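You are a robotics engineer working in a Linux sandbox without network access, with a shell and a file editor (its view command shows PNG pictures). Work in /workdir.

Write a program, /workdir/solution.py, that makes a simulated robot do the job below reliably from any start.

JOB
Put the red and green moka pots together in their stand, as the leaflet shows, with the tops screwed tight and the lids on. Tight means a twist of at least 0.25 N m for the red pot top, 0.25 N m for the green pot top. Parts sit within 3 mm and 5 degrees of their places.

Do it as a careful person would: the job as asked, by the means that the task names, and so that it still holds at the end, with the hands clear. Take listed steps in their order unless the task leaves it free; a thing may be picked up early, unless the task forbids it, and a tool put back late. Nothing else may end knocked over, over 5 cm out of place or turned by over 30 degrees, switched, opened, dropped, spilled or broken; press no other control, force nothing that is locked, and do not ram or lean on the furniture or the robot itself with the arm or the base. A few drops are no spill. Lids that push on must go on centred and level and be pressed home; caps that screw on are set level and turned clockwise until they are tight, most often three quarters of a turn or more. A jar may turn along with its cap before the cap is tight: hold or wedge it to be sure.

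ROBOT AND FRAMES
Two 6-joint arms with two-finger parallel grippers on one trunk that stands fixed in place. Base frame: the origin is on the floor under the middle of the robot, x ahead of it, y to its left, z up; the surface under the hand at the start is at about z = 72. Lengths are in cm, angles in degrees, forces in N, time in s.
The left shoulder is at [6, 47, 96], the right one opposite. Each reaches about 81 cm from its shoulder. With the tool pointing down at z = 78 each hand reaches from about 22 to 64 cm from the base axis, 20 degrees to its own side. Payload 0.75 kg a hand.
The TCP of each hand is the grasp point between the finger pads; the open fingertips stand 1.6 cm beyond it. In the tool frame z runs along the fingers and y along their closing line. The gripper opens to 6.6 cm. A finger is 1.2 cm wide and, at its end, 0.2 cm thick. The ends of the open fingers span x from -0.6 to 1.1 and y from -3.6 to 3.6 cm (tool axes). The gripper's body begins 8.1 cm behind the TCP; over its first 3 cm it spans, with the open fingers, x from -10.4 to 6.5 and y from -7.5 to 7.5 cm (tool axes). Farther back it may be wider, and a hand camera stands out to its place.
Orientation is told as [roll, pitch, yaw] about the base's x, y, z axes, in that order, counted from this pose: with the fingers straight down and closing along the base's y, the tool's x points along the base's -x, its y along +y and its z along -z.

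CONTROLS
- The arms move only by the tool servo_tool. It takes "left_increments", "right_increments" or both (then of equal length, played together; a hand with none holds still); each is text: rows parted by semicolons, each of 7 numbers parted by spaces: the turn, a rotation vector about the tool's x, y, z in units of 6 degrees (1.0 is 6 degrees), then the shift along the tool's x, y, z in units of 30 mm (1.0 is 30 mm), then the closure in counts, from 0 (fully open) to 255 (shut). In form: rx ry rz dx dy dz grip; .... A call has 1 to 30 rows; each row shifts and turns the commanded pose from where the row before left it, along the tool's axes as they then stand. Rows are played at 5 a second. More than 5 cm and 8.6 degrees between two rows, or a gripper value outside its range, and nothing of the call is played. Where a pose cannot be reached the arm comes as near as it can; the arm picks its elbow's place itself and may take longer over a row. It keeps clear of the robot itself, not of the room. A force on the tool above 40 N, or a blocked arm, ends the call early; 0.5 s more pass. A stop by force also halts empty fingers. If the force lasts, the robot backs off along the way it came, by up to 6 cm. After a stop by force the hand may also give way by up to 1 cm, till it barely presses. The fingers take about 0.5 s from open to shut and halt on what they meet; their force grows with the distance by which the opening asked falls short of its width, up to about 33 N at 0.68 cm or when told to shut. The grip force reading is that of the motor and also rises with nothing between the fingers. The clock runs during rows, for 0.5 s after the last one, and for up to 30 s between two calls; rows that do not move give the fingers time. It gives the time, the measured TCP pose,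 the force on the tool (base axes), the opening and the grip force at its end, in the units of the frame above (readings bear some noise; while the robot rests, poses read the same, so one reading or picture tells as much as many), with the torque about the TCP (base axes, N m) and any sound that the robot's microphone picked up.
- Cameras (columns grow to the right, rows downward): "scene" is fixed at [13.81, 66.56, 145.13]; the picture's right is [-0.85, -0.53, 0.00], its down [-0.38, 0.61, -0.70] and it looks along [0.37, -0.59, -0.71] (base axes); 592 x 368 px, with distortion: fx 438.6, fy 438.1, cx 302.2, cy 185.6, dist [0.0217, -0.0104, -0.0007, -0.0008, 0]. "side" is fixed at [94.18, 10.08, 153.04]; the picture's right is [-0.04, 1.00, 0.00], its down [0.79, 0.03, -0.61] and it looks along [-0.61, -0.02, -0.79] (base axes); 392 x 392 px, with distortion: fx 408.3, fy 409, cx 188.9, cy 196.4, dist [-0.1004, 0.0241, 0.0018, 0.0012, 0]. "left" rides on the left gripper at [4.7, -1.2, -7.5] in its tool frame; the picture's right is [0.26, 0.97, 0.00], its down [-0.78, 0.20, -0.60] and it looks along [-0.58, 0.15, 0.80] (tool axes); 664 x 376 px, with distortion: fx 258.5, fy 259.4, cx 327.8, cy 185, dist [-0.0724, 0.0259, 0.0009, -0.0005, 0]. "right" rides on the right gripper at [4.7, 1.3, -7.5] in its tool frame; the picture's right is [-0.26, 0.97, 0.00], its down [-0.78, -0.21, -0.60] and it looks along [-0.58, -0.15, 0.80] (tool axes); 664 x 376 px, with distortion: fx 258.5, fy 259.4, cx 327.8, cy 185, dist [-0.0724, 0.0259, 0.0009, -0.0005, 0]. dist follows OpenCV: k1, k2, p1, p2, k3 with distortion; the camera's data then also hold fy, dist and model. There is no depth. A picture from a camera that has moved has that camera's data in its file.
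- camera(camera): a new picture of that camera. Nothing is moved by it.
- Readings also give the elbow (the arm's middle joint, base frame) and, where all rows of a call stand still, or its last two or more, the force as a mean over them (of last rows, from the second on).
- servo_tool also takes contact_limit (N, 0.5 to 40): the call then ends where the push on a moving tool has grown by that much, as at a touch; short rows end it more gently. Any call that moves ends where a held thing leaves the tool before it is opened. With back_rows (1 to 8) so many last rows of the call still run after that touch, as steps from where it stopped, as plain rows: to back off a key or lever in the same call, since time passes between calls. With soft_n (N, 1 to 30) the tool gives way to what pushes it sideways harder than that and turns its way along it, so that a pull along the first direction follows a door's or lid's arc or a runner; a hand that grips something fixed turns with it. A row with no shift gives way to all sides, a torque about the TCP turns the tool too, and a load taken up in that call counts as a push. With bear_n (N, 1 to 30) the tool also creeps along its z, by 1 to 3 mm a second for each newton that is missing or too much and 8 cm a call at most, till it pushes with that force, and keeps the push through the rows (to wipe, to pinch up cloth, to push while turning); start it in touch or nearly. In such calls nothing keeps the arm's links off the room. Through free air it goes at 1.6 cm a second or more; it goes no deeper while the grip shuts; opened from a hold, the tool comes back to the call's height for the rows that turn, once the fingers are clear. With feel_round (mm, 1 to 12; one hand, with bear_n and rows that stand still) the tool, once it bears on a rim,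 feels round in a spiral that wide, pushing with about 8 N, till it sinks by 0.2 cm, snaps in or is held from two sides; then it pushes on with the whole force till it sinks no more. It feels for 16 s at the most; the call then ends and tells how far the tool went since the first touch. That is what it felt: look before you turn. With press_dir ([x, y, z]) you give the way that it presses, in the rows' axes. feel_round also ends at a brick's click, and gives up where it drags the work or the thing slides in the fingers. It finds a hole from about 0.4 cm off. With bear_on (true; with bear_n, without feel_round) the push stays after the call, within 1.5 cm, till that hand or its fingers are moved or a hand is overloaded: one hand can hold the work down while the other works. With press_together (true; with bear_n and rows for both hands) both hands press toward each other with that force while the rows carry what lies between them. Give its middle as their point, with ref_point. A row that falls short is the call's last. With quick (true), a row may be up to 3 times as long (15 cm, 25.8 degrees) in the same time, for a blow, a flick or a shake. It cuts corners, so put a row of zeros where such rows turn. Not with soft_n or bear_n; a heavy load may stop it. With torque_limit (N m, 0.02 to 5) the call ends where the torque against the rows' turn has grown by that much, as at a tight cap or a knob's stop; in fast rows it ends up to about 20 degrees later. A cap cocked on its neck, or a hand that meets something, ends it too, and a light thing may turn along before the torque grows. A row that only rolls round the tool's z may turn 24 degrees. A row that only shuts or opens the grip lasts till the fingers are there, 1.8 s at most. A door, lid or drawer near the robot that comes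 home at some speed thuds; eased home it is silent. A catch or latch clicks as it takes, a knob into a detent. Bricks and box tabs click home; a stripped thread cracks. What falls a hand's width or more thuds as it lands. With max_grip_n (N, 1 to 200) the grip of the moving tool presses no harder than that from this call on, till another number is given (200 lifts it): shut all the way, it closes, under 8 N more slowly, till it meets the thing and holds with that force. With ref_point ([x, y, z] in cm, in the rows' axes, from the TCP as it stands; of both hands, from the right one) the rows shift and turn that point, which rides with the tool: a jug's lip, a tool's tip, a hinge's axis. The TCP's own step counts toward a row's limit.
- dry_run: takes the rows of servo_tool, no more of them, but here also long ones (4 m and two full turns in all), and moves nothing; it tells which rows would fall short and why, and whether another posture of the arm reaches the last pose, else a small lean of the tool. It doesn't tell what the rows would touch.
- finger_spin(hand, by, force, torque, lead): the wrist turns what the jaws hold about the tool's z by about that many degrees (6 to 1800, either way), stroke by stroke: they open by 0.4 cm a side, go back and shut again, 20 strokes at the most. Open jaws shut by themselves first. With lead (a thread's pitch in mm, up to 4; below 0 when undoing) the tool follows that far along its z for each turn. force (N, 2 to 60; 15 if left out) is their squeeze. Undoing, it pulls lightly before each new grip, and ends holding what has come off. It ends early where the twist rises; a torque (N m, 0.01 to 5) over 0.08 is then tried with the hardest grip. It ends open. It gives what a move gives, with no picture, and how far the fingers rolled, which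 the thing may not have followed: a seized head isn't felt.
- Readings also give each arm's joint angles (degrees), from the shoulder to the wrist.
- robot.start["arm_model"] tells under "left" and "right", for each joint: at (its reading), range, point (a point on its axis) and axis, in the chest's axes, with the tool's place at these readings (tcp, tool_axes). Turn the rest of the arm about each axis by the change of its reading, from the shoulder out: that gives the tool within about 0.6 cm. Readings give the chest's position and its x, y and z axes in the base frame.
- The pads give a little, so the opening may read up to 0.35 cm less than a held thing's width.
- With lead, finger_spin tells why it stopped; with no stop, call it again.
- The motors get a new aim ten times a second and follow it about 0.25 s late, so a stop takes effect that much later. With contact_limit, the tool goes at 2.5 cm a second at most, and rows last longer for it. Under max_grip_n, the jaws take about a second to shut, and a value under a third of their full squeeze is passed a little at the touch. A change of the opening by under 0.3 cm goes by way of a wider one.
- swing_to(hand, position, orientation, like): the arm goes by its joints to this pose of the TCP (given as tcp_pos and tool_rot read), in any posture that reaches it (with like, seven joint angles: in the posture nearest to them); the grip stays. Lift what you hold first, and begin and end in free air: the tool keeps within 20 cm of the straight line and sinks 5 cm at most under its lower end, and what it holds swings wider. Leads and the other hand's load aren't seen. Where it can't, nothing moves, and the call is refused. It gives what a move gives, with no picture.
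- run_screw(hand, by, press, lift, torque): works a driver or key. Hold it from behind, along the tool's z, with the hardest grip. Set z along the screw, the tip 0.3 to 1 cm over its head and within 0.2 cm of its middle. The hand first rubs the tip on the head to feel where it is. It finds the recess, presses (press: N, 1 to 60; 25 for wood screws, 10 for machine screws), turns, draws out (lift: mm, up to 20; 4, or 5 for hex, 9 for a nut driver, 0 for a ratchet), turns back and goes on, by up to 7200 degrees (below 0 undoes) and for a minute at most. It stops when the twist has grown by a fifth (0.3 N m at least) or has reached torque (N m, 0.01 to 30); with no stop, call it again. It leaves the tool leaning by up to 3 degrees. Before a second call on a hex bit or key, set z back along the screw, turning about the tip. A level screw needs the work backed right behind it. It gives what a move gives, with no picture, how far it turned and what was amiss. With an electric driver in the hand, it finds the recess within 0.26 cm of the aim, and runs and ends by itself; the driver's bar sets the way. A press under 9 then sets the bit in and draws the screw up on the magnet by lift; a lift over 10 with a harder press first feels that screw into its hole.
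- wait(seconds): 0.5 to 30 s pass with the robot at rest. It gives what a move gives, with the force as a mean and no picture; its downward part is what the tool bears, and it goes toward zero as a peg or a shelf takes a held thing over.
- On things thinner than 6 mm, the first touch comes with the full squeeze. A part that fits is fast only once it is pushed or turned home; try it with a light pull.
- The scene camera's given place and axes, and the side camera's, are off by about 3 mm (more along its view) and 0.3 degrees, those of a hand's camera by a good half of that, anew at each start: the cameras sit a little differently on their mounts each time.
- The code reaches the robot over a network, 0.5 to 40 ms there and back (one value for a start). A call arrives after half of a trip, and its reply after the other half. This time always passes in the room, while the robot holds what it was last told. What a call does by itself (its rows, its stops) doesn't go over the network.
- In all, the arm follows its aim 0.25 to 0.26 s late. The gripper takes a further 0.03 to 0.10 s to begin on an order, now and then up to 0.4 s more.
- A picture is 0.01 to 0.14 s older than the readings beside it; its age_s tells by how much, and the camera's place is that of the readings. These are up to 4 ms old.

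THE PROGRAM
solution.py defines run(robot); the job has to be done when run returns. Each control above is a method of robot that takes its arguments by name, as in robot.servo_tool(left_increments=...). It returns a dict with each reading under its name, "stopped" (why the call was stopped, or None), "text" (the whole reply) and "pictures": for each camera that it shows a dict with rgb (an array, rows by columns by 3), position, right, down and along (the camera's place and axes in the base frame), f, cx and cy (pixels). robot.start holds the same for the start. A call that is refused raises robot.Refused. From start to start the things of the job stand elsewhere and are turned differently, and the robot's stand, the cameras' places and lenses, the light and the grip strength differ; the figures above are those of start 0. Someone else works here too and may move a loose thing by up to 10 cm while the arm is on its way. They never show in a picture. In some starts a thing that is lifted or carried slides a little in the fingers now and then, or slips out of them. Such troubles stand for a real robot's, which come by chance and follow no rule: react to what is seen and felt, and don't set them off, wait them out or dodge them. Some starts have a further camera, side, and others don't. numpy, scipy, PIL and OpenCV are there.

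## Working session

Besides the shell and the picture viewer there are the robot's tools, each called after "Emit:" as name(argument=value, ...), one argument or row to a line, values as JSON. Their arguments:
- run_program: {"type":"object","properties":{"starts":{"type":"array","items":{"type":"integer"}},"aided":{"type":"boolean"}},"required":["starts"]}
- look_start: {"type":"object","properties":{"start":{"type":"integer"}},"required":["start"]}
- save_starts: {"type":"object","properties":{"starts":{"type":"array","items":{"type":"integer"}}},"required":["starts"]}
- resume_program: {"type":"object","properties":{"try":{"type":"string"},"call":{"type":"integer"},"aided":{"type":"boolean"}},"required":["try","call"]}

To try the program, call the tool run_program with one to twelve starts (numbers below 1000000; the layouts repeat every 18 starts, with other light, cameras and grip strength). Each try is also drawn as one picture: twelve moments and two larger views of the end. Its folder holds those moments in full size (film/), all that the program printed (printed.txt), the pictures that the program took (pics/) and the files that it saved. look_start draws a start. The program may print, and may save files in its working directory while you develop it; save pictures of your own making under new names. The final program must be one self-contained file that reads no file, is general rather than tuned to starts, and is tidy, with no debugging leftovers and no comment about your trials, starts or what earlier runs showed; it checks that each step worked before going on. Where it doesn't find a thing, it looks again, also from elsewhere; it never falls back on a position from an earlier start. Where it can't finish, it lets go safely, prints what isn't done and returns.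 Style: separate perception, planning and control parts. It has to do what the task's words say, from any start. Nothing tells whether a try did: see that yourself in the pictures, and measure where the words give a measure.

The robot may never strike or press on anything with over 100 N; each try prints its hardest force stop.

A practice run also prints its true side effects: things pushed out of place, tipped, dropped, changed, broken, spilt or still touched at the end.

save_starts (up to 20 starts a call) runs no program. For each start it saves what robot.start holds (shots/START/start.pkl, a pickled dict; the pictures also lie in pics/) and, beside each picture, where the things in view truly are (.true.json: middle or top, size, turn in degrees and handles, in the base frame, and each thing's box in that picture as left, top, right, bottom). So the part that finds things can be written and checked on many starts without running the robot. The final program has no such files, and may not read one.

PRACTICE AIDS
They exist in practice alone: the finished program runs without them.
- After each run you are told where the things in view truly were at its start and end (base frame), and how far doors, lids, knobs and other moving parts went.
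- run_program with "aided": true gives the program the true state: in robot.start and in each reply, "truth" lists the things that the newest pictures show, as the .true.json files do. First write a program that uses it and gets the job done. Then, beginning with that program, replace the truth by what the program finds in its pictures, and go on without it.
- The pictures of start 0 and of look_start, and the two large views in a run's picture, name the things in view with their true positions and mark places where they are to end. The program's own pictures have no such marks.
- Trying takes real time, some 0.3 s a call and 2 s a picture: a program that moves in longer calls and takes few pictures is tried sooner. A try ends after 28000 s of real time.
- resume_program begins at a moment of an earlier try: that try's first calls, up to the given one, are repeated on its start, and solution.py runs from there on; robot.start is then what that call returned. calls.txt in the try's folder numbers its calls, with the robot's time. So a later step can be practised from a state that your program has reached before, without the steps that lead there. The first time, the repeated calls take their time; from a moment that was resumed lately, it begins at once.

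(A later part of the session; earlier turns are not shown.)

```bash
cd /workdir && cat src/p_plan.py
```

```text
# ======================================================================================
# Planning: what is where, and how the hands get there
# ======================================================================================

OPEN_WIDTH, TIP_DEPTH = 6.6, 1.6
FINGERTIP = np.array([0.0, 0.0, TIP_DEPTH])
PAD = np.array([(x, 0.0, z) for x in np.linspace(-0.6, 0.7, 9) for z in np.linspace(-2.0, TIP_DEPTH, 25)])
LINE_OF_SIGHT = np.array([-0.35, 0.0, 0.94])  # the part of the picture that the fingers leave free
CAMERA_PLACE = np.array([4.7, 0.0, -7.5])
BODY_EDGE = np.array([-10.4, 0.0, -8.1])  # the lowest point of the gripper's body when it leans
EASY_REACH = 56.5  # from the shoulder, for a hand that points straight down

# Aim ahead of the board's middle and toward the arm's own side; the hand's height; then in
# degrees its yaw from the arm's heading, its lean and its sideways tilt.
SURVEY = [(0, 16, 24, 0, -28, 0), (6, 16, 20, 55, -10, 12), (-4, 16, 24, 115, -15, 0),
          (-8, 4, 21, 60, -15, -15), (0, 0, 26, 0, -20, -10), (0, -14, 25, 0, -5, 0),
          (10, -4, 19, 15, 12, 15), (-6, 0, 20, -45, -5, 15), (-4, 14, 25, -120, -10, 10),
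          (4, 16, 22, -60, -15, -15), (14, 16, 19, 0, 15, -12)]
SURVEY_SHIFTS = np.array([(0.0, 0.0, 0.0), (-4.0, 5.0, -1.0), (3.0, -5.0, 2.0)])  # for looking again

# The lean in degrees that counts as one unit of trouble, and the trouble of setting a part down on the way.
EASY_LEAN = {"boiler": 12, "funnel": 14, "gasket": 11, "plate": 14, "top": 12, "lid": 16}
RELAY_COST = {"boiler": 4, "funnel": 12, "gasket": 3, "plate": 4, "top": 4, "lid": 3}

# How far from its seat, sideways and in height, a part may seem to be and still count as seated.
SEATING_PLAY = {"boiler": (0.8, 0.35), "funnel": (0.8, 0.45), "gasket": (0.35, 0.35),
                "plate": (0.4, 0.6), "top": (0.8, 0.6), "lid": (0.6, 0.35)}
POCKET_PLAY = 0.35  # the same for a pot and the middle of its pocket


def cost_of(option):
    return option[0]


def hand_points(opening):
    """Points on the outside of the fingers, the gripper's body and its camera, in the tool frame."""
    depths = (-6.0, -3.7, TIP_DEPTH)
    points = []
    for z in np.linspace(-6.0, TIP_DEPTH, 11):
        front, back, thick = (np.interp(z, depths, v) for v in ((-3.5, -2.9, -0.6), (1.9, 1.9, 0.9), (4, 2.6, 0.3)))
        points += [(x, sign * (opening / 2 + y), z) for x in np.linspace(front, back, 4)
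                   for y in (0, thick) for sign in (1, -1)]
    points += [(x, y, -8.1) for x in np.linspace(-10.4, 6.5, 10) for y in np.linspace(-7.5, 7.5, 9)]
    points += [(x, y, -6.8) for x in (3.0, 5.0, 7.0) for y in np.linspace(-3.5, 3.5, 5)]
    return np.array(points)


def hull_points(shape):
    """Points round a part, in its own frame."""
    points = Outline.rings([(shape.radius, 0.0), (shape.radius, shape.rings[0][1]), (0.8, shape.height)], 0.8).points
    if shape.kind == "top":
        points = np.vstack([points, [(shape.radius + HANDLE_LENGTH, 0, z) for z in (2.0, shape.height)]])
    return points


def open_width(width):
    """How wide the fingers open beside a thing of this width."""
    return min(OPEN_WIDTH, width + 1.5)


def look_height(shape):
    """How far over its grip on a part the hand stops to look at it."""
    return max(3.5, shape.overlap + 2.0)


def hand_pose(shape, foot, yaw, lean):
    """Where the hand is when it holds the part that stands upright at `foot`."""
    axes = hand_axes(yaw, lean)
    pad = PAD @ axes.T
    height = shape.tip_height - pad[:, 2].min()
    touching = np.abs(pad[:, 2] + height - shape.held_height) < 0.2
    return Pose(foot + at_height(-pad[touching].mean(0), height), axes)


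class Obstacles:
    """Upright cylinders, each as x, y, radius and the height of its top."""

    def __init__(self, cylinders):
        self.cylinders = np.array(cylinders, float).reshape(-1, 4)

    def clearance(self, points):
        x, y, radius, top = self.cylinders[self.cylinders[:, 3] > points[:, 2].min() - 4].T
        gaps = np.maximum(np.hypot(points[:, :1] - x, points[:, 1:2] - y) - radius, points[:, 2:] - top)
        return gaps.min(initial=4.0)

    def headroom(self, points, aside):
        """How far the points are above whatever is under them or within `aside`."""
        x, y, radius, top = self.cylinders.T
        near = np.hypot(points[:, :1] - x, points[:, 1:2] - y) < radius + aside
        return (points[:, 2:] - top)[near].min(initial=np.inf)


class Bench:
    """What is known about the things."""

    def __init__(self, board, stand, parts):
        self.board, self.stand, self.parts, self.placed = board, stand, parts, set()
        self.floor = board.pose.point[2]

    def stack(self, size):
        """The parts of a pot that are in their places, from the bottom up."""
        return [self.parts[SHAPES[kind, size]] for kind in KINDS if SHAPES[kind, size] in self.placed]

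    def loose(self):
        """The parts that aren't in their places yet, in the leaflet's order."""
        return [self.parts[SHAPES[kind, size]] for kind in KINDS for size in SIZES
                if SHAPES[kind, size] not in self.placed]

    def is_due(self, part):
        """Whether a part is the next one of its pot."""
        return KINDS.index(part.shape.kind) == len(self.stack(part.shape.size))

    def doubt(self, size):
        """Has the uppermost part of a pot looked at again. A top stays: it has caught on its boiler."""
        self.placed -= {part.shape for part in self.stack(size)[-1:] if part.shape.kind != "top"}

    def base(self, size):
        """The thing that the next part of a pot goes onto."""
        return ([self.stand] + self.stack(size))[-1]

    def pocket(self, size):
        return self.stand.pose.to_world([POCKETS[size][0], 0, 0])

    def axis(self, size):
        return self.base(size).pose.point if self.stack(size) else self.pocket(size)

    def seat(self, shape):
        return at_height(self.axis(shape.size), self.floor + shape.seat)

    def align_stack(self, size, point):
        """Moves a pot to where it was seen, and with it the stand if its pocket is elsewhere."""
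        miss = at_height(point - self.pocket(size), 0.0)
        if norm(miss) > POCKET_PLAY:
            self.move_stand(self.stand.pose.shifted(miss))
        for part in self.stack(size):
            part.pose = upright(at_height(point, part.pose.point[2]), part.pose.yaw)

    def move_stand(self, pose):
        """Moves the stand, and with it the pots if their pockets are then elsewhere."""
        turned = pose.yaw - self.stand.pose.yaw
        self.stand.pose = upright(at_height(pose.point, self.floor), pose.yaw)
        for shape in self.placed:
            part, pocket = self.parts[shape], self.pocket(shape.size)
            if norm((part.pose.point - pocket)[:2]) > POCKET_PLAY:
                part.pose = upright(at_height(pocket, part.pose.point[2]), part.pose.yaw + turned)

    def settle(self, part):
        """Counts a part as placed if it sits right on its seat. Tells whether it does."""
        shape, seat, middle = part.shape, self.seat(part.shape), part.middle
        misses = norm((middle - seat)[:2]), abs(part.pose.point[2] - seat[2])
        if np.greater(misses, SEATING_PLAY[shape.kind]).any() or part.pose.tilt > rad(4.5):
            return False
        part.pose = upright(seat, part.pose.yaw)
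        self.placed.add(shape)
        self.align_stack(shape.size, middle)
        return True

    def obstacles(self, without=()):
        cylinders = []

        def add(pose, places, radius, height):
            cylinders.extend((x, y, radius, z + height) for x, y, z in pose.to_world(np.array(places, float)))

        add(self.board.pose, HOLDERS, HOLDER_RADIUS, HOLDER_HEIGHT)
        add(self.board.pose, [np.add(rail, (0, y, 0)) for rail in RAILS for y in (-2, 0, 2)], 1.4, RAIL_HEIGHT)
        if self.stand not in without:
            add(self.stand.pose, [(x, y, 0) for x in np.linspace(-9.3, 9.3, 11) for y in (-3, 0, 3)], 1.45, STAND_SIZE[2])
        for shape, part in self.parts.items():
            if part not in without:
                add(part.pose, [(0, 0, 0)], shape.radius, shape.height)
                if shape.kind == "top":
                    add(part.pose, [(shape.radius + x, 0, 0) for x in (0.7, 1.7, 2.7)], 0.7, shape.height - 0.4)
        return Obstacles(cylinders)

    def free_spots(self, part):
        """Places on the board where a part can be set down."""
        obstacles = self.obstacles([part])
        room = part.shape.radius + (HANDLE_LENGTH + 0.7 if part.shape.kind == "top" else 1.5)
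        x, y, radius, _ = obstacles.cylinders.T
        spots = self.board.pose.to_world([(x, y, 0.0) for x in range(-22, 23, 2) for y in range(-12, 13, 2)])
        return [spot for spot in spots if (np.hypot(spot[0] - x, spot[1] - y) - radius).min() > room]


@dataclass
class Move:
    """How one hand takes a part and sets it down."""
    cost: float
    side: str
    lean: float
    pick_yaw: float
    place_yaw: float
    spot: np.ndarray = None  # where it is set down on the way, if it can't go straight to its seat


@dataclass
class Hold:
    """A part in a hand."""
    part: Thing
    move: Move
    grasp: Pose     # of the part, in the tool frame
    opening: float  # of the fingers
    view: View      # shows what the hand and the part hide from the camera

    def hand_pose(self, foot, yaw):
        """Where the hand is, with this yaw, when the part stands upright at `foot`."""
        return upright(foot, yaw - hand_yaw(self.grasp.axes.T)) @ self.grasp.inverse


class Planner:
    def __init__(self, chains, bench):
        self.chains, self.bench = chains, bench

    def best_yaw(self, side, shape, foot, lean, obstacles, handle=None):
        """The cost and the yaw of the best way to have the hand at a part that stands at `foot`."""
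        chain, points, best = self.chains[side], hand_points(open_width(shape.held_width)), (np.inf, 0.0)
        for offset in sorted(range(-140, 141, 10), key=abs):
            yaw = chain.heading(foot) + rad(offset)
            cost = (offset / 90) ** 2 * (1 + (lean / rad(15)) ** 2)
            if handle is not None:
                askew = abs(wrap(2 * (yaw - handle))) / 2
                cost += (askew / rad(35)) ** 2 if askew < rad(45) else np.inf
            if cost >= best[0]:
                continue
            pose = hand_pose(shape, foot, yaw, lean)
            slack, bend = min(chain.slack(pose), chain.slack(pose.shifted(UP * 10)) + 0.5), deg(chain.bend(pose))
            if slack > 1.3 and bend > 14 and pose.to_world(BODY_EDGE)[2] > self.bench.floor + 1.0:
                clearance = obstacles.clearance(pose.to_world(points))
                if clearance > 0.2:
                    cost += np.dot([0.6, 0.04, 3.0], np.maximum([3.0 - slack, 20 - bend, 1.3 - clearance], 0.0) ** 2)
                    best = min(best, (cost, yaw))
        return best

    def direct_move(self, part, start, end):
        """The best move of a part from the pose `start` to the point `end` by one hand."""
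        shape, bench = part.shape, self.bench
        obstacles = bench.obstacles([part, *bench.stack(shape.size)])
        handle = start.yaw if shape.kind == "top" and start is part.pose else None
        best = Move(np.inf, "", 0.0, 0.0, 0.0)
        for lean in range(0, 46, 3):
            for side in self.chains:
                cost = (lean / EASY_LEAN[shape.kind]) ** 2
                if cost < best.cost:
                    pick, pick_yaw = self.best_yaw(side, shape, start.point, rad(lean), obstacles, handle)
                    place, place_yaw = self.best_yaw(side, shape, end, rad(lean), obstacles)
                    if cost + pick + place < best.cost:
                        best = Move(cost + pick + place, side, rad(lean), pick_yaw, place_yaw)
        return best

    def lean_cost(self, shape, start, end):
        """A quick guess at the cost of a direct move, from the distances alone."""
        distance = min(max(norm((point - chain.shoulder)[:2]) for point in (start, end))
                       for chain in self.chains.values())
        return (deg(math.asin(np.clip((distance - EASY_REACH) / 20, 0, 1))) / EASY_LEAN[shape.kind]) ** 2

    def move(self, part):
        """The next move that brings a part toward its seat, or None."""
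        shape, seat = part.shape, self.bench.seat(part.shape)
        best, extra = self.direct_move(part, part.pose, seat), RELAY_COST[shape.kind]
        if best.cost > extra:
            spots = sorted(self.bench.free_spots(part), key=lambda spot: self.lean_cost(shape, part.pose.point, spot)
                           + self.lean_cost(shape, spot, seat))
            for spot in spots[:12]:
                first = self.direct_move(part, part.pose, spot)
                cost = extra + first.cost + self.direct_move(part, upright(spot), seat).cost
                if cost < best.cost:
                    best = replace(first, cost=cost, spot=spot)
        return best if np.isfinite(best.cost) else None

    def holding_yaw(self, hold, foot):
        """The hand's yaw for setting the held part down at `foot`, or None if it can't."""
        obstacles = self.bench.obstacles([hold.part, *self.bench.stack(hold.part.shape.size)])
        cost, yaw = self.best_yaw(hold.move.side, hold.part.shape, foot, hold.move.lean, obstacles)
        return yaw if np.isfinite(cost) else None

    def seating_yaw(self, hold):
        """The hand's yaw for setting the held part in its place, or None if it has to go elsewhere first."""
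        if hold.move.spot is None and self.bench.is_due(hold.part):
            return self.holding_yaw(hold, self.bench.seat(hold.part.shape))
        return None

    def resting_place(self, hold):
        """A spot on the board for the held part and the hand's yaw there, or None."""
        wanted = hold.part.pose.point if hold.move.spot is None else hold.move.spot
        for spot in sorted(self.bench.free_spots(hold.part), key=lambda spot: norm((spot - wanted)[:2])):
            if (yaw := self.holding_yaw(hold, spot)) is not None:
                return spot, yaw
        return None

    def screwing_side(self, point):
        """The arm whose shoulder is nearest to a point, and how far that is."""
        distance, side = min((norm((point - chain.shoulder)[:2]), side) for side, chain in self.chains.items())
        return side, distance

    def screwing_grip(self, side, top):
        """The grip on a top, clear of its handle, from which the hand can roll farthest."""
        chain = self.chains[side]
        heading = chain.heading(top.pose.point)
        rolls = [wrap(top.pose.yaw + rad(half + askew) - heading) for half in (0, 180) for askew in range(-28, 29, 4)]
        point = top.pose.point + UP * (COLLAR_HEIGHT + 0.4 + TIP_DEPTH)
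        return Pose(point, hand_axes(heading + max(roll for roll in rolls if roll < ROLL_RANGE)))

    def handle_turn(self, top):
        """How far a pot must turn clockwise for its handle to point as in the leaflet."""
        angle = (top.pose.yaw - self.bench.stand.pose.yaw - np.pi) % (2 * np.pi)
        return angle if abs(wrap(angle)) > rad(10) else 0.0

    def stand_shift(self, home, dragged):
        """The shift of the empty stand that brings it within easy reach.

        It stays near `home`, or near where it would be if it hadn't been `dragged` so far already.
        """
        bench = self.bench
        obstacles = bench.obstacles([bench.stand])
        edge = bench.stand.pose.to_world(Outline.rectangle(*STAND_SIZE[:2], -1.0, 1.0).points)
        room = min(0.8, obstacles.clearance(edge) - 0.1)

        def cost(shift):
            distances = [self.screwing_side(bench.axis(size) + shift)[1] for size in SIZES]
            moves = [min(self.lean_cost(part.shape, part.pose.point, bench.axis(part.shape.size) + shift),
                         RELAY_COST[part.shape.kind] + 1) for part in bench.loose()]
            astray = min(norm(dragged + shift), norm((bench.stand.pose.point + shift - home)[:2]))
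            return (sum(2 * max(0.0, distance - EASY_REACH) ** 2 for distance in distances) + 0.5 * sum(moves)
                    + 2.0 * shift.any() + 0.2 * norm(shift) + 20 * max(0.0, astray - 4.0))

        ticks = np.arange(-10, 10.1, 0.5)
        for shift in sorted((np.array([x, y, 0.0]) for x in ticks for y in ticks), key=cost):
            if all(obstacles.clearance(edge + shift * share) >= room for share in np.linspace(0, 1, 8)):
                return shift
        return np.zeros(3)

    def stand_grip(self, shift):
        """The side, pose and width of a pinch on the wall of one of the stand's pockets, or None."""
        stand, obstacles, options = self.bench.stand.pose, self.bench.obstacles([self.bench.stand]), []
        for along, radius in POCKETS.values():
            for outward, extent in (((0, 1, 0), STAND_SIZE[1] / 2), ((0, -1, 0), STAND_SIZE[1] / 2),
                                    ((np.sign(along), 0, 0), STAND_SIZE[0] / 2 - abs(along))):
                wall = stand.to_world(np.multiply(outward, (radius + extent) / 2) + [along, 0, POCKET_FLOOR + 0.25])
                for (side, chain), flip in itertools.product(self.chains.items(), (1, -1)):
                    axes = hand_axes(bearing(stand.axes @ outward) + flip * np.pi / 2)
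                    poses = [Pose(wall + UP * TIP_DEPTH + shift * share, axes) for share in (0, 0.5, 1)]
                    clearance = min(obstacles.clearance(pose.to_world(hand_points(3.5))) for pose in poses)
                    slack = min(chain.slack(pose.shifted(UP * 8)) for pose in poses)
                    if clearance > 0.5 and slack > 1.0 and abs(chain.roll(poses[0])) < rad(150):
                        cost = 0.3 * abs(chain.roll(poses[0])) - min(clearance, 2) - 0.3 * min(slack, 5)
                        options.append((cost, side, poses[0], extent - radius))
        return min(options, key=cost_of)[1:] if options else None

    def safe_height(self, poses, points, without=()):
        """How high the TCP must be in these poses for these points of the tool frame to clear the things."""
        swept = np.vstack([Pose(at_height(pose.point, 0.0), pose.axes).to_world(points) for pose in poses])
        return 2.0 - min(self.bench.obstacles(without).headroom(swept, 1.5), swept[:, 2].min() - self.bench.floor)

    def raised(self, pose, points, without=()):
        return Pose(at_height(pose.point, max(pose.point[2], self.safe_height([pose], points, without))), pose.axes)

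    def route(self, side, start, goal, points, without=()):
        """Poses that take these points of the tool frame up, over the things and down to `goal`."""
        chain = self.chains[side]
        way = [start] + chain.line(start, goal, 1.5)
        height = self.safe_height(way, points, without)
        if norm((goal.point - start.point)[:2]) > 10:  # someone may have put a tall part in the way
            tallest = max([part.shape.height for part in self.bench.loose()], default=0.0)
            height = max(height, self.bench.floor + tallest + 1.5 - min((points @ pose.axes[2]).min() for pose in way))
        up, over = (Pose(at_height(pose.point, max(pose.point[2], height)), pose.axes) for pose in (start, goal))
        near = Pose(at_height(goal.point, min(goal.point[2] + 2.0, over.point[2])), goal.axes)
        legs = ((start, up, 2.0), (up, over, 3.0), (over, near, 2.0), (near, goal, 0.7))
        return [pose for leg in legs for pose in chain.line(*leg)]

    def peek_poses(self, side, goal, points, view, target, without):
        """A pose on either side of `goal` from which the camera sees the target past what the hand holds."""
        chain, edges = self.chains[side], target.pose.to_world(target.outline.points)

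        def option(back, aside):
            shift = aside * goal.axes[:, 1] - back * level(hand_yaw(goal.axes))
            pose = chain.drawn_in(self.raised(goal.shifted(shift), points, without), 1.0)
            seen = view.sees(view.tool.to_world(pose.to_local(edges))).mean()
            return 0.03 * norm(pose.point - goal.point) - seen, pose

        best = [min((option(back, sign * aside) for back in (-3, -1.5, 0, 1.5) for aside in (0, 5, 6.5, 8)), key=cost_of)
                for sign in (1, -1)]
        return [pose for _, pose in sorted(best, key=cost_of)]


def viewpoint(chain, aim, height, yaw, lean, tilt=0.0):
    """A pose from which the camera sees `aim`, drawn in toward the shoulder as far as needed."""
    mirror = np.sign(chain.shoulder[1])
    axes = hand_axes(chain.heading(aim) + mirror * rad(yaw), rad(lean)) @ turn([mirror * rad(tilt), 0, 0])
    sight, camera = axes @ LINE_OF_SIGHT, axes @ CAMERA_PLACE
    return chain.drawn_in(Pose(aim - camera + sight * (height + camera[2]) / sight[2], axes), 2.5)


def survey_poses(chain, middle):
    mirror = np.sign(chain.shoulder[1])
    return [viewpoint(chain, middle + [ahead, mirror * aside, 0], *rest) for ahead, aside, *rest in SURVEY]


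def search_poses(chain, middle, view):
    """A few poses from which the camera, hindered as it is in `view`, sees all round a point."""
    area = middle + np.array([(x, y, 0) for x in range(-12, 13, 2) for y in range(-12, 13, 2) if math.hypot(x, y) < 13])
    aims = [middle] + [middle + 7.0 * level(angle) for angle in rad([0, 90, 180, 270])]
    options = [viewpoint(chain, aim, 20.0, yaw, lean)
               for aim in aims for yaw in range(-120, 121, 40) for lean in (-20, -5, 10)]
    rays = [pose.to_world(CAMERA_PLACE) - area for pose in options]
    merits = np.array([view.sees(view.tool.to_world(pose.to_local(area))) * (ray[:, 2] / norm(ray, axis=1)) ** 3
                       for pose, ray in zip(options, rays)])
    wanted, poses = np.ones(len(area)), []
    for _ in range(4):
        best = np.argmax(merits @ wanted)
        wanted, merits[best] = wanted * (1 - 0.8 * merits[best]), 0.0
        poses.append(options[best])
    return sorted(poses, key=chain.roll)


def parking_pose(chain):
    return Pose(chain.shoulder + [24.0, 0.0, 4.0], hand_axes(0.0))
```

```bash
cd /workdir && cat src/x_arm.py
```

```text
# ======================================================================================
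# Control: one arm
# ======================================================================================

ROW_SHIFT, ROW_TURN = 3.0, rad(6.0)
SHOULDER = 1
SINKING_LEAD = rad(0.45)       # what the shoulder's command must be ahead for it to sink
RISING_LEAD = rad(-0.036)      # the same for rising, for each cm of reach
MOST_TRIM = rad(4.0)           # of any joint's command from its reading
COMPLIANCE = rad(1 / np.array([300, 250, 450, 100, 200, np.inf]))  # of each joint, for each N cm
FREE_PUSH, TOUCH_PUSH = 4.0, 7.2  # N that a sinking hand reads in free air, and when it has met something


class Arm:
    """Moves one hand in the calibrated frame and takes its pictures."""

    def __init__(self, robot, readings, side):
        self.robot, self.readings, self.side = robot, readings, side
        chest = Pose(np.array(readings["chest position"]), nearest_rotation(np.array(readings["chest axes"]).T))
        self.chain = Chain(readings["arm_model"][side], chest)
        self.calibration = Calibration(self.chain)
        self.closure = 0
        self.forget_command()

    def read(self, name):
        return self.readings[f"{self.side}_{name}"]

    @property
    def read_pose(self):
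        axes = Rotation.from_euler("xyz", self.read("tool_rot"), degrees=True).as_matrix() @ TOOL_DOWN
        return Pose(np.array(self.read("tcp_pos")), axes)

    @property
    def joints(self):
        """The joints' readings, refined by the finer reading of the tool's pose."""
        joints = rad(np.array(self.read("joint angles"))[MOVING_JOINTS])
        pose, jacobian, _ = self.chain.state(joints)
        weight = np.r_[[rad(0.03) / 0.01] * 3, [1.0] * 3]
        rows = np.vstack([jacobian * weight[:, None], np.eye(6)])
        wanted = np.r_[pose.error_to(self.read_pose) * weight, np.zeros(6)]
        return joints + np.linalg.lstsq(rows, wanted, rcond=None)[0]

    @property
    def pose(self):
        return self.calibration.tool(self.joints)

    @property
    def opening(self):
        return self.read("grip_width")

    @property
    def push(self):
        """The upward force on the tool, with the joints' friction in it."""
        return self.read("contact_force")[2]

    @property
    def steady_push(self):
        """The push on a hand at rest, less the friction that then shows along the stretched arm."""
        return np.dot(self.read("contact_force"), UP - 0.28 * level(self.chain.heading(self.pose.point)))

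    @property
    def twist(self):
        """The torque against a clockwise roll, with the joints' friction in it."""
        return self.read("moment")[2]

    def look(self):
        return self.view(self.robot.camera(camera=self.side)["pictures"][self.side])

    def view(self, picture):
        view = HandView(picture, self.side, self.joints, self.read_pose, self.opening)
        self.calibration.place(view)
        return view

    def play(self, commands, **options):
        """Plays a list of joint commands, a row or more each. Returns why it stopped, if it did."""
        rows, last = [], self.chain.pose(self.command)
        for joints in commands:
            pose = self.chain.pose(joints)
            shift, spin = pose.point - last.point, turn_of(last.axes.T @ pose.axes)
            count = max(1, math.ceil(norm(shift) / 4.5), math.ceil(deg(norm(spin)) / 8.0))
            for i in range(count):
                local = shift @ last.axes @ turn(spin * i / count)
                numbers = np.r_[spin / ROW_TURN, local / ROW_SHIFT] / count
                rows.append(" ".join(f"{n:.5f}" for n in numbers))
            last = pose
        stopped = self.send(rows, **options)
        if not stopped:
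            self.command = commands[-1]
        return stopped

    def send(self, rows, **options):
        for first in range(0, len(rows), 30):
            increments = "; ".join(f"{row} {self.closure}" for row in rows[first:first + 30])
            reply = self.robot.servo_tool(**{f"{self.side}_increments": increments}, **options)
            self.readings.update(reply)
            if reply["stopped"]:
                self.forget_command()
                return reply["stopped"]
        return None

    def forget_command(self):
        self.command, self.command_known = self.joints, False

    def shoulder_lead(self, joints, sinking):
        wrist = self.chain.wrist(self.chain.pose(joints))
        return SINKING_LEAD if sinking else RISING_LEAD * norm((wrist - self.chain.shoulder)[:2])

    def follow(self, poses, fine=False, rest=0, **options):
        """Goes through the poses, with the shoulder's friction made up for.

        With `fine`, the trim that the other joints have been given stays.
        """
        offsets, last = self.calibration.offsets, self.joints
        trim, commands = np.clip(self.command - last, -MOST_TRIM, MOST_TRIM), []
        for pose in poses:
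            joints = self.chain.solve(pose, last + offsets) - offsets
            change = joints[SHOULDER] - last[SHOULDER]
            if abs(change) > rad(0.1):
                lead = self.shoulder_lead(joints, change > 0)
                if abs(lead - trim[SHOULDER]) > rad(0.6) or not fine:
                    trim[SHOULDER] = lead
                    if not commands:
                        commands.append(last + trim)
            if not fine:
                trim[np.arange(6) != SHOULDER] *= 0.5
            commands.append(joints + trim)
            last = joints
        before = self.joints
        stopped = self.play(commands + commands[-1:] * rest, **options)
        travel = (self.joints - before)[SHOULDER]
        if not (stopped or self.command_known) and abs(travel) > rad(1.0):
            self.command, self.command_known = self.joints, True
            self.command[SHOULDER] += trim[SHOULDER]
        return stopped

    def move(self, pose, step=3.0, **options):
        """Goes straight to `pose`, `step` cm a row, rolling the way that the wrist's range allows."""
        return self.follow(self.chain.line(self.pose, pose, step), **options)

    def error(self, goal, tip):
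        """How far the point `tip` of the tool frame, and the tool's axes, are from `goal`."""
        pose = self.pose
        return np.r_[goal.to_world(tip) - pose.to_world(tip), pose.error_to(goal)[3:]]

    def nudge(self, error, tip, sink=0.0, gain=0.6):
        """One small step against the error, sideways and in angle, and `sink` cm down."""
        pose, jacobian, _ = self.chain.state(self.joints + self.calibration.offsets)
        jacobian[:3] += np.cross(jacobian[3:].T, pose.axes @ tip).T
        step = np.linalg.solve(jacobian, [0, 0, -sink, 0, 0, 0])
        weight = 1 / np.r_[0.04, 0.04, 0.4, rad([0.6, 0.6, 0.6])]
        rows = np.vstack([jacobian * weight[:, None], np.diag(1 / rad([1.0, 0.01, 1.0, 1.0, 1.0, 1.0]))])
        wanted = np.r_[error * [1, 1, 0, 1, 1, 1] * weight, np.zeros(6)]
        return self.play([self.command + step + gain * np.linalg.lstsq(rows, wanted, rcond=None)[0]])

    def settle(self, goal, tip=(0, 0, 0), within=0.06, angle=rad(0.8), tries=10):
        """Brings the point `tip` of the tool frame over or under where `goal` has it."""
        for attempt in range(tries + 1):
            error = self.error(goal, tip)
            if norm(error[:2]) < within and norm(error[3:]) < angle:
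                return True
            if attempt == tries or self.nudge(error, tip):
                return False

    def sink(self, goal, tip=(0, 0, 0), within=0.1, step=0.25):
        """Sinks to `goal` in small steps, keeping in line, unless it meets something first.

        Returns the height that is left.
        """
        waited = 0
        for count in range(80):
            error = self.error(goal, tip)
            if -error[2] < 0.08 or (count and self.push > TOUCH_PUSH):
                break
            waited = waited + 1 if norm(error[:2]) > within and waited < 3 else 0
            if self.nudge(error, tip, 0.0 if waited else min(step, max(-error[2] * 0.7, 0.1))):
                break
        return -self.error(goal, tip)[2]

    def rise(self, height, tip=(0, 0, 0), step=0.5):
        """Rises in small steps, keeping in line."""
        goal, command = self.pose.shifted(UP * height), self.command.copy()
        command[SHOULDER] = self.joints[SHOULDER] + 0.8 * self.shoulder_lead(self.joints, False)
        stopped = self.play([command])
        for _ in range(30):
            error = self.error(goal, tip)
            if stopped or error[2] < 0.1:
                break
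            stopped = self.nudge(error, tip, -step)
        return stopped

    def bear(self, force, below=0.0):
        """Adds about this force to what the hand bears on a point so far below its TCP."""
        jacobian = self.chain.state(self.joints)[1]
        return self.play([self.command + COMPLIANCE * (np.r_[force, np.cross(force, UP * below)] @ jacobian)])

    def press(self, force):
        """Presses straight down with about this force, until the hand is relaxed or stopped."""
        for _ in range(8):
            missing = min(force + FREE_PUSH - self.steady_push, 9.0)
            if missing < 1.5 or self.bear(-0.75 * missing * UP):
                return

    def still_presses(self):
        """Whether a press has lasted. An overload between two calls ends it and resets the command."""
        if self.steady_push < TOUCH_PUSH:
            self.forget_command()
        return self.steady_push >= TOUCH_PUSH

    def relax(self):
        """Stops pressing on whatever the hand touches."""
        if self.steady_push > 18.0:
            self.play([self.command + (self.joints - self.command) / 4])
            self.still_presses()
        return self.play([self.joints])

    @property
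    def roll_angle(self):
        """How far the hand is rolled counter-clockwise from the middle of its range."""
        return self.chain.roll(self.pose)

    @property
    def roll_room(self):
        """How far the hand can still roll clockwise."""
        return self.roll_angle + ROLL_RANGE

    def roll(self, angle, rest=0, **options):
        """Rolls the hand clockwise, if the angle is above zero."""
        if angle <= 0:
            return None
        clockwise = np.r_[np.zeros(5), np.sign(self.chain.axes[-1] @ self.chain.tool.axes[:, 2])]
        steps = np.linspace(0, angle, math.ceil(angle / rad(7.9)) + 1)[1:]
        commands = [self.command + clockwise * step for step in steps]
        return self.play(commands + commands[-1:] * rest, **options)

    def rest(self, rows):
        return self.play([self.command] * rows)

    def aim_opening(self, width):
        """Sets the opening that the fingers take with the next move."""
        self.closure = int(np.clip(round(255 * (1 - width / OPEN_WIDTH)), 0, 255))

    def set_opening(self, width, force=200):
        self.aim_opening(width)
        return self.play([self.command], max_grip_n=force)
```

```bash
cd /workdir && cat src/y_job.py
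```

```text
# ======================================================================================
# Control: the job
# ======================================================================================

MOST_STEPS, MOST_SETBACKS, MOST_STROKES = 90, 6, 9  # in the whole job, in one step and on one top
DROP_HEIGHT = 0.8  # a funnel is let go this far over its seat, where the fingers still clear the boiler
RUNNING_STROKES = 3  # more than the whole thread takes
RUNNING_PRESS, TIGHTENING_PRESS = 11.0, 20.0  # N on a top; they keep the boiler from turning along
MOST_PUSH = 30.0  # N as read; the push grows as the pot rolls along the pocket's wall
WEDGE_ROLL = rad(45)  # only within this roll do the fingers hold against a push across the arm
WEDGES = {0: 10.0, 4: 3.0, 8: 3.0}  # at these steps of the tightening, N more against the pocket's wall
SEATED_TWIST, MOST_TWIST = 0.12, 0.62  # N m
TIGHT_TWISTS = (0.42, 0.385, 0.35)  # N m with the wrist's friction, asked for in turn; a weak grip can't give the first


class Setback(Exception):
    """A step didn't work. `lost` is the thing that has to be looked for, if there is one."""

    def __init__(self, text, lost=None):
        super().__init__(text)
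        self.lost = lost


class Impasse(Exception):
    """The job can't be finished."""


class Job:
    def __init__(self, robot):
        self.readings = dict(robot.start)
        self.arms = {side: Arm(robot, self.readings, side) for side in ("left", "right")}
        self.arm = self.arms["right"]  # the one that is out over the board
        self.bench = self.planner = self.hold = self.stand_home = None
        self.drags, self.tight, self.screwed, self.inspected = [], set(), set(), False

    # ---------------------------------------------------------------------------- moving

    def hand_and_load(self):
        """Points round the hand and what it holds, in the tool frame, and the things that it holds."""
        points = hand_points(self.arm.opening)
        if self.hold is None:
            return points, []
        return np.vstack([points, self.hold.grasp.to_world(hull_points(self.hold.part.shape))]), [self.hold.part]

    def check_move(self, stopped):
        hold, arm = self.hold, self.arm
        if hold and abs(arm.opening - hold.opening) > 0.45:
            hold.part.pose = arm.pose @ hold.grasp
            arm.rest(4)
            hold.opening = arm.opening
            if arm.opening < 0.15:
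                self.hold = None
                arm.aim_opening(1.5)
            raise Setback(f"the {hold.part} slipped in the fingers", hold.part)
        if stopped:
            raise Setback(f"the {arm.side} arm was stopped: {stopped}")

    def travel(self, goal):
        arm = self.arm
        if self.planner is None:
            poses = arm.chain.line(arm.pose, goal, 4.0)
        else:
            poses = self.planner.route(arm.side, arm.pose, goal, *self.hand_and_load())
        self.check_move(arm.follow(poses, rest=1))
        if self.planner is not None and norm(arm.pose.point - poses[-1].point) > 3.0:
            raise Setback(f"the {arm.side} hand didn't get where it was sent")

    def park(self):
        self.travel(parking_pose(self.arm.chain))

    def use(self, side):
        if side != self.arm.side:
            self.park()
            self.arm = self.arms[side]
        return self.arm

    def look_from(self, pose):
        if self.planner is not None:
            pose = self.arm.chain.drawn_in(self.planner.raised(pose, *self.hand_and_load()), 1.0)
        self.travel(pose)
        return self.arm.look()

    def look_past_load(self, pose=None):
        view = self.arm.look() if pose is None else self.look_from(pose)
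        if self.hold:
            view.hide((view.tool @ self.hold.grasp).to_world(hull_points(self.hold.part.shape)))
        return view

    # --------------------------------------------------------------------------- finding

    def look_over_board(self, middle):
        sides = [self.arm.side] + [side for side in self.arms if side != self.arm.side and not self.hold]
        return [self.look_past_load(pose) for side in sides for pose in survey_poses(self.use(side).chain, middle)]

    def first_survey(self):
        """Calibrates the arms and finds the board, the stand and the parts."""
        glimpse = glimpse_board([self.arms[name].view(picture) if name in self.arms else View(picture)
                                 for name, picture in self.readings["pictures"].items()])
        middle = np.array([45.0, 0.0, BOARD_HEIGHT]) if glimpse is None else glimpse.point
        calibrations = {side: arm.calibration for side, arm in self.arms.items()}
        self.use("left")
        views = []
        for shift in SURVEY_SHIFTS:
            views += self.look_over_board(middle + shift)
            information = calibrate(views, calibrations)
            board = find_board(views)
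            stand = board and find_stand(views, board.pose)
            if stand is None:
                continue
            board.pose.point[2], middle = stand.pose.point[2], board.pose.point
            parts = find_parts(views, board.pose, list(SHAPES.values()))
            if len(parts) == len(SHAPES):
                refine(views, calibrations, information, [stand, *parts.values()])
                board.pose.point[2] = stand.pose.point[2]
                self.bench, self.stand_home = Bench(board, stand, parts), stand.pose.point
                self.planner = Planner({side: arm.chain for side, arm in self.arms.items()}, self.bench)
                return
        raise Impasse("not all the things were found")

    def locate(self, thing, views, near=None):
        """Updates the place of a thing from the views. Tells whether it showed in them."""
        bench, board = self.bench, self.bench.board.pose
        if thing is bench.stand:
            uppermost = [bench.base(size) for size in SIZES]
            found = find_loaded_stand(views, board, thing.pose, uppermost) if bench.placed else find_stand(views, board)
            if found:
                bench.move_stand(found.pose)
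            return found is not None
        alike = [part for part in bench.loose() if part.shape.kind == thing.shape.kind
                 and (part is thing or near is None or norm((part.pose.point - near)[:2]) < 12.0)]
        others = [part for part in bench.parts.values() if part not in alike]
        found = find_parts(views, board, [part.shape for part in alike], others, RESTING_HEIGHTS, near)
        seated = replace(thing, pose=upright(bench.seat(thing.shape), thing.pose.yaw))
        if thing.shape not in found and norm((thing.pose.point - seated.pose.point)[:2]) < 3.0:
            if shows(views, board, seated):
                found[thing.shape] = seated
        if thing.shape in found:
            for shape, part in found.items():
                bench.parts[shape].pose = part.pose
        return thing.shape in found

    def search(self, thing, nearby):
        """Looks for a thing that isn't where it was: `nearby` first, then all over the board."""
        if nearby:
            point = at_height(thing.pose.point, self.bench.floor)
            poses = search_poses(self.arm.chain, point, self.look_past_load())
            if self.locate(thing, [self.look_past_load(pose) for pose in poses], point):
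                return
        for shift in SURVEY_SHIFTS[:2]:
            if self.locate(thing, self.look_over_board(self.bench.board.pose.point + shift)):
                return
        raise Impasse(f"the {thing} can't be found")

    def measure_stand(self, view):
        """Updates the stand's place. Tells whether it showed there, or None if it is hardly in view."""
        stand = self.bench.stand
        for shape in self.bench.placed:
            view.hide(self.bench.parts[shape].pose.to_world(hull_points(shape)))
        if view.sees(stand.pose.to_world(stand.outline.points)).mean() < 0.12:
            return None
        pose = measure(view, stand)
        if pose is not None:
            self.bench.move_stand(pose)
        return pose is not None

    def check_stand(self, view):
        if self.measure_stand(view) is False:
            raise Setback("the stand isn't where it was", self.bench.stand)

    def measure_base(self, view, size):
        """Updates the place of the thing that the next part of a pot goes onto. Tells whether it showed."""
        base = self.bench.base(size)
        if base is self.bench.stand:
            return bool(self.measure_stand(view))
        pose = measure(view, as_seated(view, base), span=1.2)
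        if pose is not None:
            self.bench.align_stack(size, replace(base, pose=pose).middle)
        return pose is not None

    def measure_hold(self, view):
        """Updates how the part sits in the hand, and leaves it out of the view. Tells whether it showed."""
        part = self.hold.part
        part.pose = view.tool @ self.hold.grasp
        pose = measure(view, part, span=0.6, rise=0.3, tilt=0.03, askew=True)
        if pose is not None:
            part.pose, self.hold.grasp = pose, view.tool.inverse @ pose
        view.hide(part.pose.to_world(hull_points(part.shape)))
        return pose is not None

    # ------------------------------------------------------------------ picking and placing

    def close_on(self, goal, depth, width, squeeze, thing):
        """Lowers the open fingers `depth` deep beside a thing, to `goal`, and grips it."""
        arm = self.arm
        room = np.clip((arm.opening - width) / 4, 0.1, 0.2)
        self.check_move(arm.move(goal.shifted(UP * (depth + 0.9)), 0.7, fine=True))
        arm.settle(goal, FINGERTIP, within=0.7 * room)
        if arm.sink(goal, FINGERTIP, within=room, step=0.4) > 0.35:
            arm.rise(depth)
            raise Setback(f"the fingers met something on their way to the {thing}")
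        arm.set_opening(0.0, squeeze)
        if abs(arm.opening - width) > 0.45:
            self.open_and_rise(depth)
            raise Setback(f"the fingers missed the {thing}", thing)

    def open_and_rise(self, depth):
        self.hold = None
        self.arm.relax()
        self.arm.set_opening(open_width(self.arm.opening + 0.1))
        self.arm.rise(depth + 0.3, FINGERTIP)

    def pick(self, part):
        """Takes a part, unless it turns out to sit in its place."""
        shape, move = part.shape, self.planner.move(part)
        if move is None:
            raise Impasse(f"no hand can bring the {part} to its place")
        arm = self.use(move.side)
        arm.aim_opening(open_width(shape.held_width))
        self.travel(hand_pose(shape, part.pose.point + UP * look_height(shape), move.pick_yaw, move.lean))
        pose = measure(arm.look(), part, tilt=0.02, askew=shape.kind == "lid")
        if pose is None:
            raise Setback(f"the {part} isn't where it was", part)
        part.pose = pose
        if self.bench.settle(part):
            return
        foot = pose.to_world([0, 0, shape.held_height]) - UP * shape.held_height
        self.close_on(hand_pose(shape, foot, move.pick_yaw, move.lean), shape.overlap, shape.held_width,
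                      shape.squeeze, part)
        self.hold = Hold(part, move, arm.pose.inverse @ pose, arm.opening, arm.look())
        self.measure_hold(self.hold.view)
        self.check_move(arm.rise(HOLDER_HEIGHT + 0.2 if shape.kind == "funnel" else 0.7, self.hold.grasp.point))

    def put(self):
        yaw = self.planner.seating_yaw(self.hold)
        if yaw is None:
            self.put_aside()
        else:
            self.put_in_place(yaw)

    def lower(self, foot, yaw, entry, depth):
        """Lowers the held part toward `foot` and `depth` beyond. Returns how high over it it ends."""
        hold, shape = self.hold, self.hold.part.shape
        goal = hold.hand_pose(foot, yaw)
        fitting = hold.grasp.to_world([0, 0, shape.height if shape.kind == "funnel" else 0.0])
        self.travel(goal.shifted(UP * (entry + 1.1)))
        self.arm.settle(goal, fitting)
        gap = self.arm.sink(goal.shifted(-UP * depth), fitting) - depth
        self.check_move(None)
        hold.part.pose = self.arm.pose @ hold.grasp
        return gap

    def let_go(self):
        """Lets go of the held part and measures where it then lies."""
        part, arm = self.hold.part, self.arm
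        self.open_and_rise(part.shape.overlap)
        self.check_move(arm.move(arm.pose.shifted(UP * 2.5), 1.0, fine=True, rest=1))
        pose = measure(arm.look(), part, rise=0.3, tilt=0.05, askew=part.shape.kind == "lid")
        if pose is None:
            raise Setback(f"the {part} didn't stay where it was put", part)
        part.pose = pose

    def put_aside(self):
        """Sets the held part down on a free spot of the board."""
        hold = self.hold
        place = self.planner.resting_place(hold)
        if place is None:
            raise Impasse(f"there is no room to set the {hold.part} down")
        spot, yaw = place
        slide = hold.part.shape.overlap + 0.5  # the most that the part can have slid down
        held = self.measure_hold(self.look_from(hold.hand_pose(spot + UP * (slide + 2.0), yaw)))
        self.lower(spot, yaw, 0.3 if held else slide, 0.6)
        hold.part.pose = upright(at_height(hold.part.pose.point, spot[2]), hold.part.pose.yaw)
        self.let_go()

    def line_up(self, yaw):
        """Measures the held part and the thing that it goes onto, in one picture."""
        hold, bench = self.hold, self.bench
        shape, base = hold.part.shape, bench.base(hold.part.shape.size)
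        points, load = self.hand_and_load()
        above = self.planner.raised(hold.hand_pose(bench.seat(shape), yaw), points, load)
        for pose in self.planner.peek_poses(self.arm.side, above, points, hold.view, base, load):
            self.travel(pose)
            view = self.arm.look()
            held = self.measure_hold(view)
            if held and self.measure_base(view, shape.size):
                return
        if held:
            raise Setback(f"the {base} isn't where it was", bench.stand)
        raise Setback(f"the {hold.part} isn't in the hand as it was", hold.part)

    def put_in_place(self, yaw):
        hold, arm, bench = self.hold, self.arm, self.bench
        part, shape = hold.part, hold.part.shape
        self.line_up(yaw)
        drop = DROP_HEIGHT * (shape.kind == "funnel")
        gap = self.lower(bench.seat(shape) + UP * drop, yaw, shape.entry - drop, 0.0 if drop else 0.6)
        if gap > 0.2 + shape.entry / 4:
            arm.rise(shape.entry, hold.grasp.point)
            raise Setback(f"the {part} didn't go in")
        if drop or gap < -0.45:  # no touch has told that the pot is under it
            self.check_stand(self.look_past_load())
        part.pose = Pose(at_height(part.pose.point, bench.seat(shape)[2]), part.pose.axes)
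        if shape.kind in ("gasket", "plate", "lid"):
            arm.press(8.0)
        self.let_go()
        if not bench.settle(part):
            raise Setback(f"the {part} doesn't sit right")

    def drag_stand(self, shift):
        """Slides the stand by a pinch on the wall of an empty pocket."""
        stand, grip = self.bench.stand, self.planner.stand_grip(shift)
        if grip is None:
            self.drags.append(np.zeros(3))
            return
        side, goal, width = grip
        local = stand.pose.inverse @ goal
        arm = self.use(side)
        arm.aim_opening(open_width(width))
        self.check_stand(self.look_from(goal.shifted(UP * 7.0)))
        self.close_on(stand.pose @ local, 0.7, width, 20, stand)
        start = arm.pose
        for share in (0.5, 1.0):
            if arm.move(start.shifted(shift * share), 0.5, fine=True):
                break
        self.drags.append(at_height(arm.pose.point - start.point, 0.0))
        self.bench.move_stand(stand.pose.shifted(self.drags[-1]))
        self.open_and_rise(0.7)
        self.check_stand(self.look_from(arm.pose.shifted(UP * 6.0)))

    # -------------------------------------------------------------------------- screwing

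    def look_at_top(self, top):
        """Measures where a top sits on its boiler, and where its handle points."""
        shape, arm = top.shape, self.use(self.planner.screwing_side(top.pose.point)[0])
        arm.aim_opening(OPEN_WIDTH)
        view = self.look_from(self.planner.screwing_grip(arm.side, top).shifted(UP * shape.height))
        pose = measure(view, top, span=1.2, rise=0.3, tilt=0.02)
        if pose is None:
            raise Setback(f"the {top} isn't where it was", top)
        middle = replace(top, pose=pose).middle
        top.pose = upright(at_height(middle, pose.point[2]), handle_yaw([view], shape, middle - UP * shape.height))
        self.bench.align_stack(shape.size, middle)

    def run_down(self):
        """Turns the gripped top as far as the wrist allows. Tells whether it began to resist."""
        self.arm.press(RUNNING_PRESS)
        return bool(self.arm.roll(self.arm.roll_room, torque_limit=SEATED_TWIST))

    def tighten(self, twist):
        """Turns the gripped top on, with its boiler wedged in the pocket. Tells whether it bore that twist."""
        arm, twists = self.arm, []
        if arm.roll(arm.roll_angle - WEDGE_ROLL):
            return False
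        arm.press(TIGHTENING_PRESS)
        start, across = arm.pose.point, level(arm.chain.heading(arm.pose.point) + np.pi / 2)
        across *= math.copysign(1.0, across @ (self.stand_home - self.bench.stand.pose.point))
        for step in range(round((arm.roll_angle + WEDGE_ROLL) / rad(7))):
            if step in WEDGES and arm.bear(WEDGES[step] * across, below=7.0):
                break
            if arm.push > MOST_PUSH and arm.bear((arm.push - MOST_PUSH + 3.0) * UP):
                break
            if not arm.still_presses() or arm.roll(rad(7), rest=3) or not arm.still_presses():
                break
            if norm((arm.pose.point - start)[:2]) > 0.8:
                break
            twists.append(arm.twist)
            if (step >= 6 and np.mean(twists[-3:]) > twist) or (step >= 1 and min(twists[-2:]) > MOST_TWIST):
                return True
        return False

    def screw(self, top):
        """Screws a top tight, stroke by stroke, and then turns the pot so that its handle points the right way."""
        shape, depth = top.shape, top.shape.height - COLLAR_HEIGHT
        twists = itertools.chain(TIGHT_TWISTS, itertools.repeat(TIGHT_TWISTS[-1]))
        for stroke in range(MOST_STROKES):
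            self.look_at_top(top)
            if shape in self.tight and not self.planner.handle_turn(top):
                break
            arm = self.arm
            self.close_on(self.planner.screwing_grip(arm.side, top), depth - 0.4, shape.held_width - 0.25, 200, top)
            grasp = arm.pose.inverse @ top.pose
            if shape not in self.tight and (stroke >= RUNNING_STROKES or self.run_down()):
                if arm.roll_angle > WEDGE_ROLL / 2 and self.tighten(next(twists)):
                    self.tight.add(shape)
            if shape in self.tight:
                arm.relax()
                arm.roll(min(self.planner.handle_turn(replace(top, pose=arm.pose @ grasp)), arm.roll_room))
            top.pose = upright(top.pose.point, (arm.pose @ grasp).yaw)
            self.bench.align_stack(shape.size, (arm.pose @ grasp).point)
            self.open_and_rise(depth)
        self.screwed.add(shape)

    # ----------------------------------------------------------------------- the whole job

    def step(self):
        """Does the next thing that has to be done. Returns False when nothing is left."""
        bench = self.bench
        tops = [bench.parts[shape] for shape in bench.placed - self.screwed if shape.kind == "top"]
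        may_drag = not bench.placed and len(self.drags) < 2
        if self.hold:
            self.put()
        elif tops:
            self.screw(tops[0])
        elif may_drag and (shift := self.planner.stand_shift(self.stand_home, sum(self.drags))).any():
            self.drag_stand(shift)
        elif bench.loose():
            self.pick(bench.loose()[0])
        elif not self.inspected:
            self.inspected = True
            for size in SIZES:
                bench.doubt(size)
        else:
            return False
        return True

    def recover(self, setback, count):
        """Gets ready to try again after the `count`th setback in a step."""
        if self.hold and setback.lost is self.hold.part:
            self.put_aside()
        elif setback.lost:
            self.search(self.bench.stand if setback.lost.shape in self.bench.placed else setback.lost, count != 3)
        if self.hold and count % 2 == 0:
            self.bench.doubt(self.hold.part.shape.size)

    def work(self):
        self.first_survey()
        counts, pending = collections.Counter(), None
        for _ in range(MOST_STEPS):
            try:
                if pending:
                    self.recover(*pending)
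                    pending = None
                if not self.step():
                    return
            except Setback as setback:
                print(f"Setback: {setback}")
                progress = len(self.bench.placed) + len(self.screwed)
                counts[progress] += 1
                pending = setback, counts[progress]
                if counts[progress] > MOST_SETBACKS:
                    raise Impasse(str(setback)) from setback
        raise Impasse("the job makes no progress")

    def free_hand(self):
        if self.hold:
            self.put_aside()

    def left_undone(self):
        """What isn't done yet, in words."""
        placed = self.bench.placed if self.bench else set()
        return ([f"the {shape} isn't in its place" for shape in SHAPES.values() if shape not in placed]
                + [f"the {shape} isn't tight" for shape in placed - self.tight if shape.kind == "top"])


def run(robot):
    job = Job(robot)
    for task in (job.work, job.free_hand, job.park):
        try:
            task()
        except (Impasse, Setback, robot.Refused) as error:
            print(f"Stopped: {error}")
    undone = job.left_undone()
    print("Not done: " + "; ".join(undone) if undone else "Both pots are put together.")
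```

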